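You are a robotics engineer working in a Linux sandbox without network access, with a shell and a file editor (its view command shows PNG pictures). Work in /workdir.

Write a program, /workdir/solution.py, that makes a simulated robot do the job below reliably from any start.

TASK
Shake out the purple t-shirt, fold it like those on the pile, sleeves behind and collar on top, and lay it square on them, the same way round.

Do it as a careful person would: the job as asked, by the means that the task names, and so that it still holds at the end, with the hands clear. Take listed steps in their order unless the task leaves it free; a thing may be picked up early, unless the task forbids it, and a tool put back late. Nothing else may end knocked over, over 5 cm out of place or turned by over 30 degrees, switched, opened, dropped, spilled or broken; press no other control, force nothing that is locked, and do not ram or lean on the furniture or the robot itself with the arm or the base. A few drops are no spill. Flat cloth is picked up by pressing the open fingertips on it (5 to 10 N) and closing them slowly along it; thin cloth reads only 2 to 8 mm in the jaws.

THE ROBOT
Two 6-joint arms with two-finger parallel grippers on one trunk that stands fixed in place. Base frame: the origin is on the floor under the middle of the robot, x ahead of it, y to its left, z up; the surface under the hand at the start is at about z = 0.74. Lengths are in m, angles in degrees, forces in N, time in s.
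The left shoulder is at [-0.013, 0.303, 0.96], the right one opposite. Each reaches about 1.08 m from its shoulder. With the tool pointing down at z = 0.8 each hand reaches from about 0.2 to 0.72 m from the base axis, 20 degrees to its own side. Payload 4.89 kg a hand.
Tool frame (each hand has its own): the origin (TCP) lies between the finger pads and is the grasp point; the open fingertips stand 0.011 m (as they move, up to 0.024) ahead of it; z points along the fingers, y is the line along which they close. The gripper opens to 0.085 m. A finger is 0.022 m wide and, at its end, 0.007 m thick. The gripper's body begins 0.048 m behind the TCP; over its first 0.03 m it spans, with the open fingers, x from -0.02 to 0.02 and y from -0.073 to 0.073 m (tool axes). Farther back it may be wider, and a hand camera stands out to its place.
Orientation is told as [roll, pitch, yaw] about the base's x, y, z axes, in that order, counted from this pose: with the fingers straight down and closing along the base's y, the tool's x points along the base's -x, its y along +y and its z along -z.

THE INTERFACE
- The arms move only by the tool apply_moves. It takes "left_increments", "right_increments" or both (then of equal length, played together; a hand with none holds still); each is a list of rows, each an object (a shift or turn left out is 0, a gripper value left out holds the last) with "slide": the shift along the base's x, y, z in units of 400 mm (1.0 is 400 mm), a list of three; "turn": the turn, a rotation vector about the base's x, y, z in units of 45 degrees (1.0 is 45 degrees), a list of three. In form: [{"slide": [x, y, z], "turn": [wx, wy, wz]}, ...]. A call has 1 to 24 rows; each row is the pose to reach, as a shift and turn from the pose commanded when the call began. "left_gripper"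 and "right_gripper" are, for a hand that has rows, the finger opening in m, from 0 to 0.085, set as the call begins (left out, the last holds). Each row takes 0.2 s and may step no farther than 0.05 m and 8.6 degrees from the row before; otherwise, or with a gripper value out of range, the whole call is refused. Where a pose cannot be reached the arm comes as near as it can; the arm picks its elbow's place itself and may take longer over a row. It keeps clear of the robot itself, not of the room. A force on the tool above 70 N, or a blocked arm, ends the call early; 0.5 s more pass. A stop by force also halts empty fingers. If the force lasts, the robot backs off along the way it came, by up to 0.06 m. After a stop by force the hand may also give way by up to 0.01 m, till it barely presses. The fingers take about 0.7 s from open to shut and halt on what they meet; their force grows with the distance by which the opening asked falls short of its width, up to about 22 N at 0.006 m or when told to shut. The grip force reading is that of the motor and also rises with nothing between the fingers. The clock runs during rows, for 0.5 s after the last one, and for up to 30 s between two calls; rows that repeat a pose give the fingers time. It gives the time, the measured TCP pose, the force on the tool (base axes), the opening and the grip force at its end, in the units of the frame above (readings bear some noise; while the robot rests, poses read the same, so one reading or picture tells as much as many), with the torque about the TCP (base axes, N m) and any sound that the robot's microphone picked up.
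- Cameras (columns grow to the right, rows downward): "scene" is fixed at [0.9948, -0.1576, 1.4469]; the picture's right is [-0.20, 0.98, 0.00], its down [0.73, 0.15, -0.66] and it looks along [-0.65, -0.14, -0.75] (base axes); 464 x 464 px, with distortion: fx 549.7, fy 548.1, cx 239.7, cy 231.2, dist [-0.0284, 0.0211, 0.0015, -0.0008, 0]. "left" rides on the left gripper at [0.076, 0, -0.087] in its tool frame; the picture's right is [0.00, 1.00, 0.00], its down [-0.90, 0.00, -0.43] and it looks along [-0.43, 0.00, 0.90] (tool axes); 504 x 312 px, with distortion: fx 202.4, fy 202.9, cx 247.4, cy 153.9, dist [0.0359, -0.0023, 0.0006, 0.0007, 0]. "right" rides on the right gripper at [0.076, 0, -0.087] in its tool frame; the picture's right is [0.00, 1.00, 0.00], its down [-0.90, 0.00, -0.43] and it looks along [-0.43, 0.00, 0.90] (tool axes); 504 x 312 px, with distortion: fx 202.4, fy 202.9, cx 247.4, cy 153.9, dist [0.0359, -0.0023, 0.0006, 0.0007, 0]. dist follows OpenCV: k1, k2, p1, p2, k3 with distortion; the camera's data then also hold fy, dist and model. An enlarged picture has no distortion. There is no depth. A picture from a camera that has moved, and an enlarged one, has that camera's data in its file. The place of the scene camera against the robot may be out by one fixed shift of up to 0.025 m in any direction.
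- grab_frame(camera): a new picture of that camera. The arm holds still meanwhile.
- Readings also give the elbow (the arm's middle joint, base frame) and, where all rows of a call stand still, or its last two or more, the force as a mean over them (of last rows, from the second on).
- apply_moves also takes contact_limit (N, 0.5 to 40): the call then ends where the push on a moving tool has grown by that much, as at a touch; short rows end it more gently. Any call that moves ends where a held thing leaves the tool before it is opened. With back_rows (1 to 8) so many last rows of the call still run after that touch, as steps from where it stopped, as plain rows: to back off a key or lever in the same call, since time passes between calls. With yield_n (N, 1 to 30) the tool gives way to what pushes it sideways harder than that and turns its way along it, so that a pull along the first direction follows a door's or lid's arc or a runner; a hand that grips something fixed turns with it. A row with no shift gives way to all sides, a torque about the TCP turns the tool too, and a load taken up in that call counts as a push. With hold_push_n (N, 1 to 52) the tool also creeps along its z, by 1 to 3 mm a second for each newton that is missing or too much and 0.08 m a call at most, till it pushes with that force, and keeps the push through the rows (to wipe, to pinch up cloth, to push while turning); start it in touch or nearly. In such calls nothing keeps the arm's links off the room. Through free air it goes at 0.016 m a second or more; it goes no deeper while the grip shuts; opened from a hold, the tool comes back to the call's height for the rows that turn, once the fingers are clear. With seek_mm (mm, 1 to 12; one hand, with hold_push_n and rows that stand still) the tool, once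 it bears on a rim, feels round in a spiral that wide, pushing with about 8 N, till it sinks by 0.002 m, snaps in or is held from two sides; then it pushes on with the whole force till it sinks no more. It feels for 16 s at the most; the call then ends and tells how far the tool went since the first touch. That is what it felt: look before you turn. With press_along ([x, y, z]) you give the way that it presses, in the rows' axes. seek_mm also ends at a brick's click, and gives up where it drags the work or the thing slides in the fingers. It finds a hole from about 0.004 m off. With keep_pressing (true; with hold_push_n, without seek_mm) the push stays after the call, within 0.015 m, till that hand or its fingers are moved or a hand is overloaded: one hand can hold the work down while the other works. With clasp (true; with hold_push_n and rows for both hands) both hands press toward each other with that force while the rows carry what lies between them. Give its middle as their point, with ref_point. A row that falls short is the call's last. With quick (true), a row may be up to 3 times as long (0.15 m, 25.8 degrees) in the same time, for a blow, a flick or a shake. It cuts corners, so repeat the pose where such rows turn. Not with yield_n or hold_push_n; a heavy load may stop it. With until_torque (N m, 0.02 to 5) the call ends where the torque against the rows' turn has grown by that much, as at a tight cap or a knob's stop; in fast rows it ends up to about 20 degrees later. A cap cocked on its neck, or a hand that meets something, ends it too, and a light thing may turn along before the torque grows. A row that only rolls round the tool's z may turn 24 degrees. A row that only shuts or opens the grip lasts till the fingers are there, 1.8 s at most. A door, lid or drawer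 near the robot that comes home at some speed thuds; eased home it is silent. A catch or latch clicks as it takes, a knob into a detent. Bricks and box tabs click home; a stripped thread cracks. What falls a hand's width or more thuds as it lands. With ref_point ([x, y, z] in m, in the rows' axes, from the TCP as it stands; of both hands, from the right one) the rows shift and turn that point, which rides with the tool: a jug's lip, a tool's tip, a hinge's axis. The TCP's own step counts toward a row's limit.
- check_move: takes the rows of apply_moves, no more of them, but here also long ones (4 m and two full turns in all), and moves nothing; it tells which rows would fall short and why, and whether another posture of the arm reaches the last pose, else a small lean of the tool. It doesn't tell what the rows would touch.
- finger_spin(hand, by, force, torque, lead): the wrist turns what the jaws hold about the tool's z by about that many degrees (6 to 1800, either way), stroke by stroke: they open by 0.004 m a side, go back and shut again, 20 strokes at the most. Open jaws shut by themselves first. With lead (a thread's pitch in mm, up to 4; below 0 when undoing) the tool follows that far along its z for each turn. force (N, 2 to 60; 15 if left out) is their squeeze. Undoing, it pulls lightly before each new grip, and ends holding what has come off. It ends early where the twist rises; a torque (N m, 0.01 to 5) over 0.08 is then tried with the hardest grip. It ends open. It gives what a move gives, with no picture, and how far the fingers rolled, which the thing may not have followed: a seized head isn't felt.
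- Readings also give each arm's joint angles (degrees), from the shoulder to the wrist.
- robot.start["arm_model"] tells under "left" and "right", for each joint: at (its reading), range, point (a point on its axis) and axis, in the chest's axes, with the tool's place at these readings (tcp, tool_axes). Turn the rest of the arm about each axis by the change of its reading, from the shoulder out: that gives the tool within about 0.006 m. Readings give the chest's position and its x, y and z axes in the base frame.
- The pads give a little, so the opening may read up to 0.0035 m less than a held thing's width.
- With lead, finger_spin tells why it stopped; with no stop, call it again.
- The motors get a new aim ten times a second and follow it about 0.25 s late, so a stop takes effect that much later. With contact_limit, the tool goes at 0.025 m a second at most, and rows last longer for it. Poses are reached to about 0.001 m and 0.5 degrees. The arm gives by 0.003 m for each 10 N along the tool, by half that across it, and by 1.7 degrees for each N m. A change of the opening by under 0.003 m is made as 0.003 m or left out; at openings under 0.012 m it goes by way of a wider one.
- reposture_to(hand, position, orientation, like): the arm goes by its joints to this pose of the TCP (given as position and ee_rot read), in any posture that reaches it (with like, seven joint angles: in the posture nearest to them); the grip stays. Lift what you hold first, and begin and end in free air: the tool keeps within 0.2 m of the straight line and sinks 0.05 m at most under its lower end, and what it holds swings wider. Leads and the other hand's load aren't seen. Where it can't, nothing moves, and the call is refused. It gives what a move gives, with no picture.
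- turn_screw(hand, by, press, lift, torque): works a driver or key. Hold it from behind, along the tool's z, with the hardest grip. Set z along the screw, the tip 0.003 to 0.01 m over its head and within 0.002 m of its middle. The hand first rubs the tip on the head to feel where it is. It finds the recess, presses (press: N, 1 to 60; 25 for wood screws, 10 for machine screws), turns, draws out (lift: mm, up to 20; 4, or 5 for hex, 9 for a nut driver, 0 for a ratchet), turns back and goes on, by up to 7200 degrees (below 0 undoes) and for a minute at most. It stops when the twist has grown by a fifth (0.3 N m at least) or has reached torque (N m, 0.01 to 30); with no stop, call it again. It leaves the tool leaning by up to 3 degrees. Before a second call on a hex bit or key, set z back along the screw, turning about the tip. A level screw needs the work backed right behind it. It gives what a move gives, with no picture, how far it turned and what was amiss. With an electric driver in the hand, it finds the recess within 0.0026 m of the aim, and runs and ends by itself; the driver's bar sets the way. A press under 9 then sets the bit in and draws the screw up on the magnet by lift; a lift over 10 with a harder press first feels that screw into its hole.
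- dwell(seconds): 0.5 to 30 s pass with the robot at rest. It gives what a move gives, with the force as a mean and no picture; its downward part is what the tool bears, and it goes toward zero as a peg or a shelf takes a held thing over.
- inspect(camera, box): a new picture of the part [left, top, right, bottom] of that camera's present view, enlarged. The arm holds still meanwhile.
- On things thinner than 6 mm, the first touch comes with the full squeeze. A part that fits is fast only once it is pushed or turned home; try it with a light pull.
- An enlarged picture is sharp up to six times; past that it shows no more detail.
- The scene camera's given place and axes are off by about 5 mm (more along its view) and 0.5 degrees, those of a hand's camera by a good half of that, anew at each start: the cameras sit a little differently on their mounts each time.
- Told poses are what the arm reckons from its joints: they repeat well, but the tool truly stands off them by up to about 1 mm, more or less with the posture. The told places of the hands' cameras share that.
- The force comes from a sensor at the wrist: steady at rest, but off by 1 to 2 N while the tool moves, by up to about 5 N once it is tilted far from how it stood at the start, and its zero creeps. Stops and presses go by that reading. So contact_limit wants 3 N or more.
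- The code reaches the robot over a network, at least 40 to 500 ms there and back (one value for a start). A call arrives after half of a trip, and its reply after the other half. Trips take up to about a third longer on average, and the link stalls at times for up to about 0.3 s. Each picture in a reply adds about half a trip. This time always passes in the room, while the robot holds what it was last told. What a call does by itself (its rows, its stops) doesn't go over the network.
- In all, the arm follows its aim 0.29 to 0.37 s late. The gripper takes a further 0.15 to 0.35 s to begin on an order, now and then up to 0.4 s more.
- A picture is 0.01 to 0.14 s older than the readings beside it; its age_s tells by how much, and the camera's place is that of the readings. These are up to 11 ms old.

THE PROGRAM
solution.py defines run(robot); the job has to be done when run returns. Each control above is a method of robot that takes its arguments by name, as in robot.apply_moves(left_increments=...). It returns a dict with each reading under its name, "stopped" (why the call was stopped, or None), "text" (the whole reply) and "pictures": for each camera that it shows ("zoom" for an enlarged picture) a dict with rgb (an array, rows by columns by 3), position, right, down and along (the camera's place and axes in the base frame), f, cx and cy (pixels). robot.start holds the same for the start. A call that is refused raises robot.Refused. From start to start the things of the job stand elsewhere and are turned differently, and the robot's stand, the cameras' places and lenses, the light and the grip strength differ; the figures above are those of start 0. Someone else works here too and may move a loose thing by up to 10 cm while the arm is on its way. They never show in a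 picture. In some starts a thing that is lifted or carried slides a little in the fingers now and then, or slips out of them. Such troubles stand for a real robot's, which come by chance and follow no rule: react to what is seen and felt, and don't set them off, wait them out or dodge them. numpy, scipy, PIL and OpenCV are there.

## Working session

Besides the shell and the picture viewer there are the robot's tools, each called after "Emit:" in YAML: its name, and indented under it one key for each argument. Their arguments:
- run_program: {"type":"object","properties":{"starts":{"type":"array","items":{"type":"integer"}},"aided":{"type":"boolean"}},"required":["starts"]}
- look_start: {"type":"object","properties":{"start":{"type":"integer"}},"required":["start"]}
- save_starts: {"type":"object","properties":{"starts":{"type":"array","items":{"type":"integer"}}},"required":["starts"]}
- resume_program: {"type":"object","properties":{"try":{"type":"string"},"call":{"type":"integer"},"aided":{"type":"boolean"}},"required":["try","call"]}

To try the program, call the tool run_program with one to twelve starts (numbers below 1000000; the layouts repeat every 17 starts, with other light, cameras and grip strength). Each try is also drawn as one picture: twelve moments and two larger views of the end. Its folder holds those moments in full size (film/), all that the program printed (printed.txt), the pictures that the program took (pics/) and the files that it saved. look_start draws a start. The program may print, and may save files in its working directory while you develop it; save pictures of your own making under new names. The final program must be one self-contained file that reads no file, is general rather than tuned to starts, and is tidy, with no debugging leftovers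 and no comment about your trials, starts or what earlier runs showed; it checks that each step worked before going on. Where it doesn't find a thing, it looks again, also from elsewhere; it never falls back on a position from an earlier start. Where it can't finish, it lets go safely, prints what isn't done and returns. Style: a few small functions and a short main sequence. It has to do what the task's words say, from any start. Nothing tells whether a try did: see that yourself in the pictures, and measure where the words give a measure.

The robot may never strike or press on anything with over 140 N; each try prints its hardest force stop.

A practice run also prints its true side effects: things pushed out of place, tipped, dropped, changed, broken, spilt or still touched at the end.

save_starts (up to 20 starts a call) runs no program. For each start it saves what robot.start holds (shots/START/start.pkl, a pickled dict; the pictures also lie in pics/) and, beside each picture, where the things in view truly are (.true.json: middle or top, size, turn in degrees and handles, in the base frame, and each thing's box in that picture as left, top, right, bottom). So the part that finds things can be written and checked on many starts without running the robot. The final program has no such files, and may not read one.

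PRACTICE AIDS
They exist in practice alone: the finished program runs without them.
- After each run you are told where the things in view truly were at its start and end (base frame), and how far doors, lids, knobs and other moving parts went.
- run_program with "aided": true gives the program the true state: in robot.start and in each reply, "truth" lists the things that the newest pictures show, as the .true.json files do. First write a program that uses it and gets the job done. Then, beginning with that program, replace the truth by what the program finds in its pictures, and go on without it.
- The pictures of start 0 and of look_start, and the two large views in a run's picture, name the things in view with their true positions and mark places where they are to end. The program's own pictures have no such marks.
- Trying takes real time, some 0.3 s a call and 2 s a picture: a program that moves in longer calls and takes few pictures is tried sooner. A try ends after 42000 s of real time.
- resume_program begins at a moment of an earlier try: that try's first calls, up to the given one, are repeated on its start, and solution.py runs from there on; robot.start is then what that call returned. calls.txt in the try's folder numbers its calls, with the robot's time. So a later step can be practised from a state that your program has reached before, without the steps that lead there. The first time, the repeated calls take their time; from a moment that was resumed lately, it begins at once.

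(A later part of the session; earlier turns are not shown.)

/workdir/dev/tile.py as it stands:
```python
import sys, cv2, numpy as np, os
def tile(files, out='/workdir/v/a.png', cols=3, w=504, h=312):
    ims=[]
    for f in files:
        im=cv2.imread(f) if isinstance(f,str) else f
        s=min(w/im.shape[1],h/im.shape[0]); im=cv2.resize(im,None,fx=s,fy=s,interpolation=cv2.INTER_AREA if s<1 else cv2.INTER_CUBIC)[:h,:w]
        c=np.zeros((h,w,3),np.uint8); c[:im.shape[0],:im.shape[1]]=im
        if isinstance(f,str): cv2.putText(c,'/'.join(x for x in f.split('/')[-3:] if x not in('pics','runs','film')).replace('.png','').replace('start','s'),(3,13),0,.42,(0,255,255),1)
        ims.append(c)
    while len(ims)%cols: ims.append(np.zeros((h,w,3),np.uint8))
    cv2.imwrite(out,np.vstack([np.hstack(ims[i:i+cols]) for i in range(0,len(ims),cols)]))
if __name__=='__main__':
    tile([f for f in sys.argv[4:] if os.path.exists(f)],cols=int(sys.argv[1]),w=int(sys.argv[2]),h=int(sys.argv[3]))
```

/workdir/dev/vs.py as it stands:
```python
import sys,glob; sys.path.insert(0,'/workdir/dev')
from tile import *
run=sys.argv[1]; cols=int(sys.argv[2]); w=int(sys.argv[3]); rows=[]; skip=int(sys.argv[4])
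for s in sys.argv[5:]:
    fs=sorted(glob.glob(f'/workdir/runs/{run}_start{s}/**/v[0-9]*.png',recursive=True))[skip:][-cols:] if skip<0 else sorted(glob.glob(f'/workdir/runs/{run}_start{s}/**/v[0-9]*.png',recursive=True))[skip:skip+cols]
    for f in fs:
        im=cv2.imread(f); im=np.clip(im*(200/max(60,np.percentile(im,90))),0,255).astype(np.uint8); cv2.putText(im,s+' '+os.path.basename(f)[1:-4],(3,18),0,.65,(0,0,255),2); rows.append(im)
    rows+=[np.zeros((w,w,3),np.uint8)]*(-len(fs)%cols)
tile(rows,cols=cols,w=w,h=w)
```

Emit:
run_program:
  starts: [1,5,7,10,3,0,2,4,6,8,13,16]
  aided: true

```text
start 1: the program ran to its end; ended at 327 s after 148 calls; force stops 0; side effects: tee on the floor; picture: runs/014_start1/film.png
truly, at the start (base frame, m): purple t-shirt middle [0.669, 0.165, 0.772], its own corners (two of the hem, then the upper outer ends) [[0.59, 0.159, 0.741], [0.662, 0.168, 0.741], [0.718, 0.066, 0.741], [0.614, 0.241, 0.741]], the middle of its top edge [0.753, 0.141, 0.745], 20% lying open; folded pink t-shirt middle [0.685, -0.235, 0.771], turned -121.0 degrees; washing tub middle [0.624, 0.552, 0.782], turned -97.0 degrees; folded yellow t-shirt middle [0.682, -0.236, 0.75], turned -122.0 degrees
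truly, at the end (base frame, m): purple t-shirt middle [0.426, 0.201, 0.023], its own corners (two of the hem, then the upper outer ends) [[0.434, 0.378, 0.004], [0.381, 0.161, 0.002], [0.469, 0.235, 0.006], [0.332, 0.288, 0.011]], the middle of its top edge [0.458, 0.153, 0.046], 23% lying open; washing tub middle [0.624, 0.552, 0.782], turned -97.0 degrees; folded pink t-shirt middle [0.685, -0.235, 0.771], turned -121.0 degrees; folded yellow t-shirt middle [0.682, -0.236, 0.75], turned -122.0 degrees
Not done: the shirt could not be spread flat

start 5: the program ran to its end; ended at 207 s after 83 calls; force stops 0; side effects: none; picture: runs/014_start5/film.png
truly, at the start (base frame, m): purple t-shirt middle [0.616, 0.168, 0.775], its own corners (two of the hem, then the upper outer ends) [[0.623, 0.212, 0.741], [0.643, 0.162, 0.742], [0.626, 0.052, 0.741], [0.558, 0.208, 0.741]], the middle of its top edge [0.615, 0.138, 0.796], 18% lying open; washing tub middle [0.602, 0.562, 0.782], turned -78.0 degrees; folded pink t-shirt middle [0.585, -0.243, 0.771], turned -71.0 degrees; folded yellow t-shirt middle [0.589, -0.245, 0.75], turned -72.0 degrees
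truly, at the end (base frame, m): purple t-shirt middle [0.612, 0.063, 0.748], its own corners (two of the hem, then the upper outer ends) [[0.384, 0.023, 0.772], [0.397, 0.089, 0.753], [0.696, 0.118, 0.755], [0.689, 0.018, 0.766]], the middle of its top edge [0.805, 0.064, 0.742], 52% lying open; folded pink t-shirt middle [0.585, -0.243, 0.771], turned -71.0 degrees; folded yellow t-shirt middle [0.589, -0.245, 0.75], turned -72.0 degrees
Not done: the shirt slid out of shape

start 7: the program ran to its end; ended at 334 s after 136 calls; force stops 0; side effects: none; picture: runs/014_start7/film.png
truly, at the start (base frame, m): purple t-shirt middle [0.666, 0.242, 0.775], its own corners (two of the hem, then the upper outer ends) [[0.659, 0.198, 0.741], [0.639, 0.248, 0.742], [0.657, 0.357, 0.741], [0.724, 0.202, 0.741]], the middle of its top edge [0.667, 0.271, 0.796], 19% lying open; washing tub middle [0.638, 0.634, 0.782], turned -99.0 degrees; folded pink t-shirt middle [0.668, -0.132, 0.771], turned -75.0 degrees; folded yellow t-shirt middle [0.673, -0.131, 0.75], turned -76.0 degrees
truly, at the end (base frame, m): purple t-shirt middle [0.658, 0.149, 0.748], its own corners (two of the hem, then the upper outer ends) [[0.442, 0.014, 0.742], [0.45, 0.164, 0.755], [0.736, 0.208, 0.763], [0.75, 0.117, 0.759]], the middle of its top edge [0.858, 0.159, 0.742], 55% lying open; folded pink t-shirt middle [0.663, -0.136, 0.771], turned -90.0 degrees; folded yellow t-shirt middle [0.674, -0.135, 0.75], turned -80.0 degrees
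Not done: cap

start 10: the program ran to its end; ended at 340 s after 174 calls; force stops 0; side effects: none; picture: runs/014_start10/film.png
truly, at the start (base frame, m): purple t-shirt middle [0.719, 0.215, 0.772], its own corners (two of the hem, then the upper outer ends) [[0.64, 0.209, 0.741], [0.712, 0.218, 0.741], [0.768, 0.116, 0.741], [0.664, 0.291, 0.741]], the middle of its top edge [0.803, 0.191, 0.745], 20% lying open; washing tub middle [0.735, 0.61, 0.782], turned -99.0 degrees; folded pink t-shirt middle [0.748, -0.168, 0.771], turned -75.0 degrees; folded yellow t-shirt middle [0.753, -0.167, 0.75], turned -76.0 degrees
truly, at the end (base frame, m): purple t-shirt middle [0.58, 0.116, 0.754], its own corners (two of the hem, then the upper outer ends) [[0.57, 0.211, 0.766], [0.565, -0.019, 0.791], [0.578, -0.032, 0.741], [0.498, 0.138, 0.757]], the middle of its top edge [0.504, 0.039, 0.744], 34% lying open
Not done: cap

start 3: the program ran to its end; ended at 337 s after 105 calls; force stops 0; side effects: none; picture: runs/014_start3/film.png
truly, at the start (base frame, m): purple t-shirt middle [0.716, 0.218, 0.775], its own corners (two of the hem, then the upper outer ends) [[0.723, 0.262, 0.741], [0.743, 0.212, 0.742], [0.726, 0.102, 0.741], [0.658, 0.258, 0.741]], the middle of its top edge [0.715, 0.188, 0.796], 18% lying open; washing tub middle [0.711, 0.566, 0.782], turned -110.0 degrees; folded pink t-shirt middle [0.706, -0.168, 0.771], turned -120.0 degrees; folded yellow t-shirt middle [0.704, -0.168, 0.75], turned -121.0 degrees
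truly, at the end (base frame, m): purple t-shirt middle [0.643, 0.132, 0.745], its own corners (two of the hem, then the upper outer ends) [[0.511, -0.05, 0.743], [0.534, 0.253, 0.751], [0.731, 0.296, 0.746], [0.752, -0.043, 0.741]], the middle of its top edge [0.828, 0.151, 0.742], 80% lying open; washing tub middle [0.711, 0.566, 0.782], turned -110.0 degrees
Not done: cap

start 0: the program ran to its end; ended at 335 s after 132 calls; force stops 0; side effects: none; picture: runs/014_start0/film.png
truly, at the start (base frame, m): purple t-shirt middle [0.731, -0.352, 0.775], its own corners (two of the hem, then the upper outer ends) [[0.767, -0.326, 0.741], [0.746, -0.375, 0.742], [0.656, -0.44, 0.741], [0.718, -0.283, 0.741]], the middle of its top edge [0.71, -0.372, 0.796], 18% lying open; folded pink t-shirt middle [0.453, -0.656, 0.771], turned -153.0 degrees; folded yellow t-shirt middle [0.45, -0.659, 0.75], turned -154.0 degrees
truly, at the end (base frame, m): purple t-shirt middle [0.473, -0.445, 0.761], its own corners (two of the hem, then the upper outer ends) [[0.474, -0.285, 0.64], [0.478, -0.424, 0.741], [0.458, -0.578, 0.824], [0.527, -0.332, 0.744]], the middle of its top edge [0.502, -0.464, 0.774], 26% lying open; folded pink t-shirt middle [0.453, -0.656, 0.771], turned -153.0 degrees; folded yellow t-shirt middle [0.45, -0.659, 0.75], turned -154.0 degrees
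Not done: cap

start 2: the program ran to its end; ended at 334 s after 146 calls; force stops 0; side effects: none; picture: runs/014_start2/film.png
truly, at the start (base frame, m): purple t-shirt middle [0.678, -0.335, 0.775], its own corners (two of the hem, then the upper outer ends) [[0.642, -0.361, 0.741], [0.663, -0.312, 0.742], [0.752, -0.247, 0.741], [0.69, -0.404, 0.741]], the middle of its top edge [0.699, -0.315, 0.796], 19% lying open; folded pink t-shirt middle [0.417, -0.608, 0.771], turned -134.0 degrees; folded yellow t-shirt middle [0.417, -0.613, 0.75], turned -135.0 degrees
truly, at the end (base frame, m): purple t-shirt middle [0.747, -0.331, 0.745], its own corners (two of the hem, then the upper outer ends) [[0.788, -0.084, 0.755], [0.974, -0.294, 0.765], [0.762, -0.541, 0.76], [0.53, -0.291, 0.755]], the middle of its top edge [0.61, -0.468, 0.742], 87% lying open; gingham towel middle [1.171, -0.316, 0.761], its own corners [[1.181, -0.29, 0.741], [1.132, -0.454, 0.746], [1.049, -0.341, 0.741], [1.26, -0.173, 0.743]], 21% lying open; washing tub middle [0.963, -0.046, 0.782], turned -111.0 degrees
Not done: cap

start 4: the program ran to its end; ended at 337 s after 163 calls; force stops 0; side effects: none; picture: runs/014_start4/film.png
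truly, at the start (base frame, m): purple t-shirt middle [0.696, -0.387, 0.775], its own corners (two of the hem, then the upper outer ends) [[0.732, -0.361, 0.741], [0.71, -0.411, 0.742], [0.621, -0.476, 0.741], [0.683, -0.318, 0.741]], the middle of its top edge [0.675, -0.408, 0.796], 18% lying open; folded pink t-shirt middle [0.442, -0.67, 0.771], turned -123.0 degrees; folded yellow t-shirt middle [0.447, -0.672, 0.75], turned -124.0 degrees
truly, at the end (base frame, m): purple t-shirt middle [0.699, -0.411, 0.744], its own corners (two of the hem, then the upper outer ends) [[0.834, -0.17, 0.749], [0.948, -0.448, 0.75], [0.711, -0.651, 0.755], [0.494, -0.247, 0.733]], the middle of its top edge [0.52, -0.499, 0.742], 96% lying open; washing tub middle [0.975, -0.089, 0.782], turned -145.0 degrees; folded pink t-shirt middle [0.442, -0.67, 0.771], turned -123.0 degrees; folded yellow t-shirt middle [0.447, -0.672, 0.75], turned -124.0 degrees
Not done: cap

start 6: the program ran to its end; ended at 304 s after 142 calls; force stops 0; side effects: none; picture: runs/014_start6/film.png
truly, at the start (base frame, m): purple t-shirt middle [0.696, -0.25, 0.772], its own corners (two of the hem, then the upper outer ends) [[0.636, -0.199, 0.741], [0.693, -0.243, 0.741], [0.661, -0.354, 0.741], [0.711, -0.158, 0.741]], the middle of its top edge [0.739, -0.327, 0.745], 20% lying open; folded pink t-shirt middle [0.38, -0.522, 0.771], turned -121.0 degrees; folded yellow t-shirt middle [0.384, -0.524, 0.75], turned -122.0 degrees
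truly, at the end (base frame, m): purple t-shirt middle [0.379, -0.535, 0.794], its own corners (two of the hem, then the upper outer ends) [[0.414, -0.396, 0.782], [0.49, -0.459, 0.784], [0.439, -0.569, 0.794], [0.318, -0.558, 0.8]], the middle of its top edge [0.428, -0.457, 0.789], 30% lying open; folded pink t-shirt middle [0.38, -0.522, 0.771], turned -121.0 degrees; folded yellow t-shirt middle [0.384, -0.524, 0.75], turned -122.0 degrees

start 8: the program ran to its end; ended at 261 s after 118 calls; force stops 0; side effects: none; picture: runs/014_start8/film.png
truly, at the start (base frame, m): purple t-shirt middle [0.677, -0.331, 0.772], its own corners (two of the hem, then the upper outer ends) [[0.738, -0.382, 0.741], [0.68, -0.338, 0.741], [0.713, -0.227, 0.741], [0.663, -0.423, 0.741]], the middle of its top edge [0.635, -0.254, 0.745], 20% lying open; folded pink t-shirt middle [0.412, -0.58, 0.771], turned -113.0 degrees
truly, at the end (base frame, m): purple t-shirt middle [0.397, -0.569, 0.786], its own corners (two of the hem, then the upper outer ends) [[0.583, -0.496, 0.742], [0.47, -0.757, 0.742], [0.358, -0.598, 0.793], [0.376, -0.562, 0.787]], the middle of its top edge [0.432, -0.595, 0.789], 42% lying open

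start 13: the program ran to its end; ended at 249 s after 109 calls; force stops 0; side effects: none; picture: runs/014_start13/film.png
truly, at the start (base frame, m): purple t-shirt middle [0.696, -0.321, 0.772], its own corners (two of the hem, then the upper outer ends) [[0.636, -0.269, 0.741], [0.693, -0.314, 0.741], [0.661, -0.425, 0.741], [0.711, -0.228, 0.741]], the middle of its top edge [0.739, -0.397, 0.745], 20% lying open; folded pink t-shirt middle [0.454, -0.589, 0.771], turned -115.0 degrees; folded yellow t-shirt middle [0.456, -0.593, 0.75], turned -116.0 degrees
truly, at the end (base frame, m): purple t-shirt middle [0.839, -0.347, 0.756], its own corners (two of the hem, then the upper outer ends) [[0.925, -0.218, 0.746], [0.974, -0.32, 0.754], [0.801, -0.375, 0.75], [0.776, -0.334, 0.756]], the middle of its top edge [0.908, -0.295, 0.76], 31% lying open; folded pink t-shirt middle [0.454, -0.589, 0.771], turned -115.0 degrees; folded yellow t-shirt middle [0.456, -0.593, 0.75], turned -116.0 degrees
Not done: the shirt could not be folded in half

start 16: the program ran to its end; ended at 336 s after 125 calls; force stops 1, the hardest at 167 N; side effects: none; picture: runs/014_start16/film.png
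truly, at the start (base frame, m): purple t-shirt middle [0.713, -0.229, 0.775], its own corners (two of the hem, then the upper outer ends) [[0.677, -0.255, 0.741], [0.698, -0.206, 0.742], [0.788, -0.141, 0.741], [0.726, -0.298, 0.741]], the middle of its top edge [0.734, -0.208, 0.796], 19% lying open; folded pink t-shirt middle [0.463, -0.52, 0.771], turned -105.0 degrees; folded yellow t-shirt middle [0.461, -0.527, 0.75], turned -107.0 degrees
truly, at the end (base frame, m): purple t-shirt middle [0.676, -0.185, 0.744], its own corners (two of the hem, then the upper outer ends) [[0.597, -0.03, 0.647], [0.8, -0.001, 0.761], [0.866, -0.268, 0.75], [0.557, -0.252, 0.741]], the middle of its top edge [0.66, -0.37, 0.742], 78% lying open; folded pink t-shirt middle [0.463, -0.52, 0.771], turned -105.0 degrees; folded yellow t-shirt middle [0.461, -0.527, 0.75], turned -107.0 degrees
Not done: cap
```

```bash
cd /workdir; for s in 1 5 7 10 3 0 2 4 6 8 13 16; do echo -n "$s: "; ls runs/014_start$s | grep '^v' | sed 's/.png//;s/^v//' | tr '\n' ' '; echo; done; python3 dev/vs.py 014 11 180 1 1 5 7 10 3 0
```

```text
1: 01_ 02_ 03_draw 04_draw 05_draw 06_draw 07_draw 08_draw 09_draw 10_draw 11_draw 12_draw 13_draw 14_draw 15_draw 
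5: 01_ 02_ 03_draw 04_tips 05_tips 06_hem 07_side 08_side 
7: 01_ 02_ 03_draw 04_tips 05_tips 06_hem 07_tips 08_tips 09_hem 10_side 11_side 12_side 
10: 01_ 02_ 03_draw 04_draw 05_draw 06_draw 07_draw 08_draw 09_draw 10_draw 11_draw 12_draw 
3: 01_ 02_ 03_draw 04_tips 05_tips 06_hem 07_hem 08_hem 09_hem 
0: 01_ 02_ 03_draw 04_tips 05_tips 06_tips 07_tips 08_tips 09_tips 10_draw 
2: 01_ 02_ 03_draw 04_tips 05_tips 06_hem 07_hem 08_hem 09_hem 
4: 01_ 02_ 03_draw 04_tips 05_tips 06_hem 07_hem 08_hem 09_side 10_side 11_side 12_side 
6: 01_ 02_ 03_draw 04_tips 05_tips 06_hem 07_side 08_side 09_side 10_side 11_half 12_slide 13_placed 
8: 01_ 02_ 03_draw 04_tips 05_hem 06_side 07_side 08_side 09_side 10_side 11_side 12_half 13_slide 14_placed 
13: 01_ 02_ 03_draw 04_tips 05_tips 06_hem 07_side 08_side 09_side 10_side 11_half 
16: 01_ 02_ 03_draw 04_tips 05_hem 06_hem 07_hem 08_hem 09_hem 10_draw 11_tips 
```

View /workdir/v/a.png

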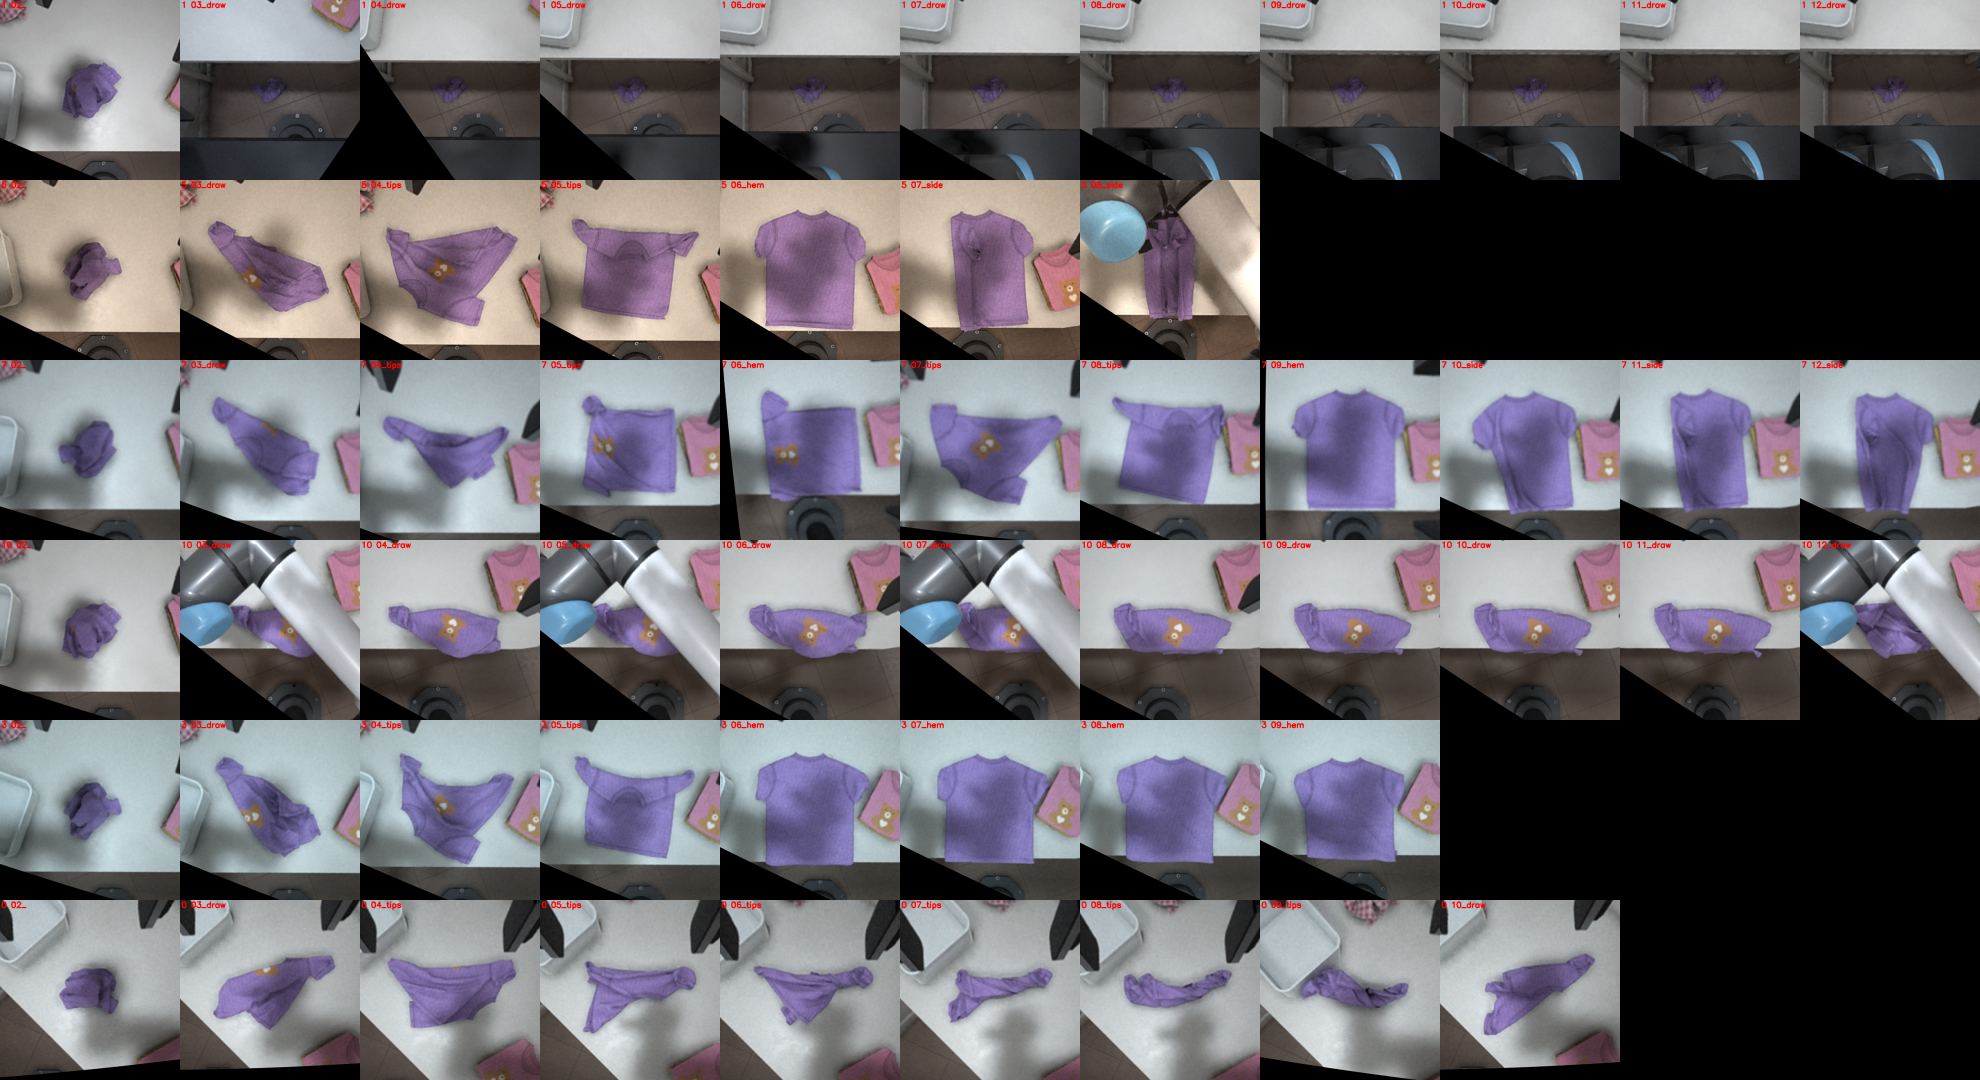

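```bash
cd /workdir; python3 dev/vs.py 014 7 280 5 2 4 6 8 13 16; cp v/a.png v/b.png; python3 dev/vs.py 014 5 220 1 2 4 6 8 13 16; grep -H "STOP\|TRAVEL" runs/014_start*/log.txt | cut -c10-260
```

```text
start10/log.txt:  58.3    TRAVEL FAILED {'left': ([0.534, 0.061, 0.48, 3.988, -3.016, -37.106], [0.535, 0.062, 0.48, 3.936, -3.25, -37.309])}
start10/log.txt:  66.3    TRAVEL FAILED {'right': ([0.481, -0.003, 0.078, 0.0, 0.0, -19.493], [0.624, 0.3, 0.148, -1.457, -1.731, 4.922]), 'left': ([0.635, 0.273, 0.078, 0.0, 0.0, -35.632], [0.534, 0.062, 0.479, 3.936, -3.25, -37.309])}
start10/log.txt:  76.0    TRAVEL FAILED {'right': ([0.634, 0.271, 0.082, 0.0, 0.0, -37.246], [0.624, 0.296, 0.161, -1.667, -1.733, 1.125])}
start10/log.txt: 122.9    TRAVEL FAILED {'left': ([0.534, 0.061, 0.48, 3.988, -3.016, -37.106], [0.534, 0.061, 0.48, 4.334, -2.889, -36.986])}
start10/log.txt: 130.9    TRAVEL FAILED {'right': ([0.483, -0.005, 0.078, 0.0, 0.0, -19.896], [0.624, 0.298, 0.148, -1.3, -1.389, 139.902]), 'left': ([0.634, 0.27, 0.078, 0.0, 0.0, -31.168], [0.534, 0.061, 0.48, 4.334, -2.889, -36.986])}
start10/log.txt: 140.7    TRAVEL FAILED {'right': ([0.486, -0.004, 0.082, 0.0, 0.0, -13.999], [0.621, 0.294, 0.162, -1.535, -1.579, 138.402])}
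start10/log.txt: 187.3    TRAVEL FAILED {'left': ([0.534, 0.061, 0.48, 3.988, -3.016, -37.106], [0.534, 0.061, 0.48, 4.099, -2.871, -37.291])}
start10/log.txt: 195.4    TRAVEL FAILED {'right': ([0.492, -0.006, 0.078, 0.0, 0.0, -28.344], [0.623, 0.301, 0.148, -1.209, -1.841, -35.902]), 'left': ([0.639, 0.266, 0.078, 0.0, 0.0, -32.413], [0.534, 0.061, 0.48, 4.118, -3.011, -37.296])}
start10/log.txt: 205.6    TRAVEL FAILED {'right': ([0.495, -0.005, 0.082, 0.0, 0.0, -19.342], [0.623, 0.299, 0.162, -1.668, -2.126, -35.998])}
start10/log.txt: 305.8    TRAVEL FAILED {'left': ([0.534, 0.061, 0.48, 3.988, -3.016, -37.106], [0.535, 0.061, 0.48, 3.993, -3.009, -37.0])}
start10/log.txt: 313.6    TRAVEL FAILED {'right': ([0.502, 0.026, 0.078, 0.0, 0.0, -39.989], [0.624, 0.298, 0.149, -1.253, -1.483, 15.315]), 'left': ([0.641, 0.273, 0.078, 0.0, 0.0, -35.557], [0.534, 0.062, 0.48, 3.993, -3.009, -37.0])}
start10/log.txt: 323.7    TRAVEL FAILED {'right': ([0.507, 0.026, 0.082, 0.0, 0.0, -27.84], [0.622, 0.296, 0.163, -1.32, -1.608, 15.418])}
start13/log.txt: 145.7    TRAVEL FAILED {'right': ([0.657, -0.42, 0.48, 5.0, 0.004, 0.047], [0.978, -0.402, 0.114, -1.419, 0.086, -54.191])}
start13/log.txt: 233.2    STOP 104 stopped in row 18 (left hand): the held thing left the tool; the commanded pose is now the measured one
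start16/log.txt: 254.2    TRAVEL FAILED {'right': ([0.816, -0.191, 0.078, 0.0, 0.0, -47.116], [0.807, -0.197, 0.164, -0.003, -0.141, -46.3]), 'left': ([0.454, -0.304, 0.079, -0.779, 5.949, -82.539], [0.455, -0.303, 0.161, -0.794, 5.947, -82.4])}
start16/log.txt: 327.6    STOP 124 stopped in row 4 (left hand): the force on the tool passed its limit at 167 N (the readings are from after the stop); the commanded pose is now the me
start2/log.txt:  80.5    TRAVEL FAILED {'right': ([0.617, -0.399, 0.48, 4.996, 0.188, 2.149], [0.618, -0.399, 0.481, 5.2, 0.1, 2.195])}
start2/log.txt: 166.6    TRAVEL FAILED {'right': ([0.665, -0.358, 0.48, 4.974, 0.507, 5.815], [0.665, -0.358, 0.479, 4.985, 0.406, 5.796])}
start2/log.txt: 201.8    TRAVEL FAILED {'right': ([0.648, -0.371, 0.48, 4.983, 0.416, 4.768], [0.971, -0.301, 0.114, -1.502, -0.27, -48.191])}
start2/log.txt: 248.1    TRAVEL FAILED {'right': ([0.648, -0.371, 0.48, 4.983, 0.416, 4.768], [0.971, -0.299, 0.114, -1.616, -0.399, -43.389])}
start2/log.txt: 294.0    TRAVEL FAILED {'right': ([0.648, -0.371, 0.48, 4.983, 0.416, 4.768], [0.97, -0.301, 0.114, -1.409, -0.578, -44.493])}
start2/log.txt: 334.3    TRAVEL FAILED {}
start4/log.txt: 187.9    TRAVEL FAILED {'right': ([0.642, -0.435, 0.48, 4.998, -0.133, -1.524], [0.973, -0.414, 0.136, -1.469, -0.152, -55.792])}
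start4/log.txt: 234.7    TRAVEL FAILED {'right': ([0.624, -0.406, 0.48, 4.999, 0.121, 1.385], [0.624, -0.406, 0.481, 4.896, 0.228, 1.504])}
start4/log.txt: 245.9    TRAVEL FAILED {'right': ([0.703, -0.651, 0.07, 0.0, 0.0, 26.97], [0.703, -0.651, 0.07, 0.403, -0.357, 26.699])}
start4/log.txt: 258.7    TRAVEL FAILED {'right': ([0.65, -0.415, 0.48, 5.0, 0.044, 0.501], [0.65, -0.414, 0.48, 4.901, -0.066, 0.396])}
start4/log.txt: 269.5    TRAVEL FAILED {'right': ([0.928, -0.453, 0.07, 0.0, 0.0, 26.978], [0.928, -0.452, 0.07, 0.001, -0.224, 26.7])}
start4/log.txt: 281.6    TRAVEL FAILED {'right': ([0.65, -0.414, 0.48, 5.0, 0.048, 0.554], [0.65, -0.414, 0.48, 4.904, -0.349, 0.583])}
start4/log.txt: 292.5    TRAVEL FAILED {'right': ([0.703, -0.649, 0.07, 0.0, 0.0, 26.893], [0.703, -0.649, 0.069, 0.134, -0.044, 26.8])}
start4/log.txt: 304.4    TRAVEL FAILED {'right': ([0.649, -0.413, 0.48, 5.0, 0.055, 0.635], [0.649, -0.413, 0.48, 4.901, -0.057, 0.496])}
start4/log.txt: 315.5    TRAVEL FAILED {'right': ([0.928, -0.453, 0.07, 0.0, 0.0, 26.807], [0.928, -0.453, 0.071, 0.045, -0.089, 26.6])}
start4/log.txt: 327.4    TRAVEL FAILED {'right': ([0.649, -0.413, 0.48, 5.0, 0.063, 0.725], [0.648, -0.412, 0.48, 4.897, 0.269, 0.809])}
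start4/log.txt: 337.2    TRAVEL FAILED {}
start5/log.txt: 201.9    TRAVEL FAILED {'left': ([0.567, 0.083, 0.48, 4.163, -2.769, -33.629], [0.567, 0.082, 0.48, 4.37, -3.001, -33.405])}
start5/log.txt: 205.6    STOP 83 stopped in row 2 (left hand): the arm was blocked (arm near the other arm); the commanded pose is now the measured one
start5/log.txt: 206.7    TRAVEL FAILED {}
start6/log.txt:  77.5    TRAVEL FAILED {'right': ([0.586, -0.312, 0.48, 4.898, 1.006, 11.613], [0.586, -0.312, 0.48, 4.646, 0.741, 11.492])}
start6/log.txt: 113.6    TRAVEL FAILED {'right': ([0.586, -0.312, 0.48, 4.898, 1.006, 11.613], [0.585, -0.312, 0.48, 5.212, 0.968, 11.595])}
start6/log.txt: 186.3    TRAVEL FAILED {'right': ([0.649, -0.3, 0.48, 4.899, 1.0, 11.543], [0.649, -0.299, 0.481, 4.802, 0.977, 11.5])}
start6/log.txt: 195.0    TRAVEL FAILED {'right': ([0.646, -0.317, 0.48, 4.924, 0.866, 9.974], [0.646, -0.318, 0.48, 4.926, 0.86, 9.9])}
start7/log.txt: 334.2    TRAVEL FAILED {}
```

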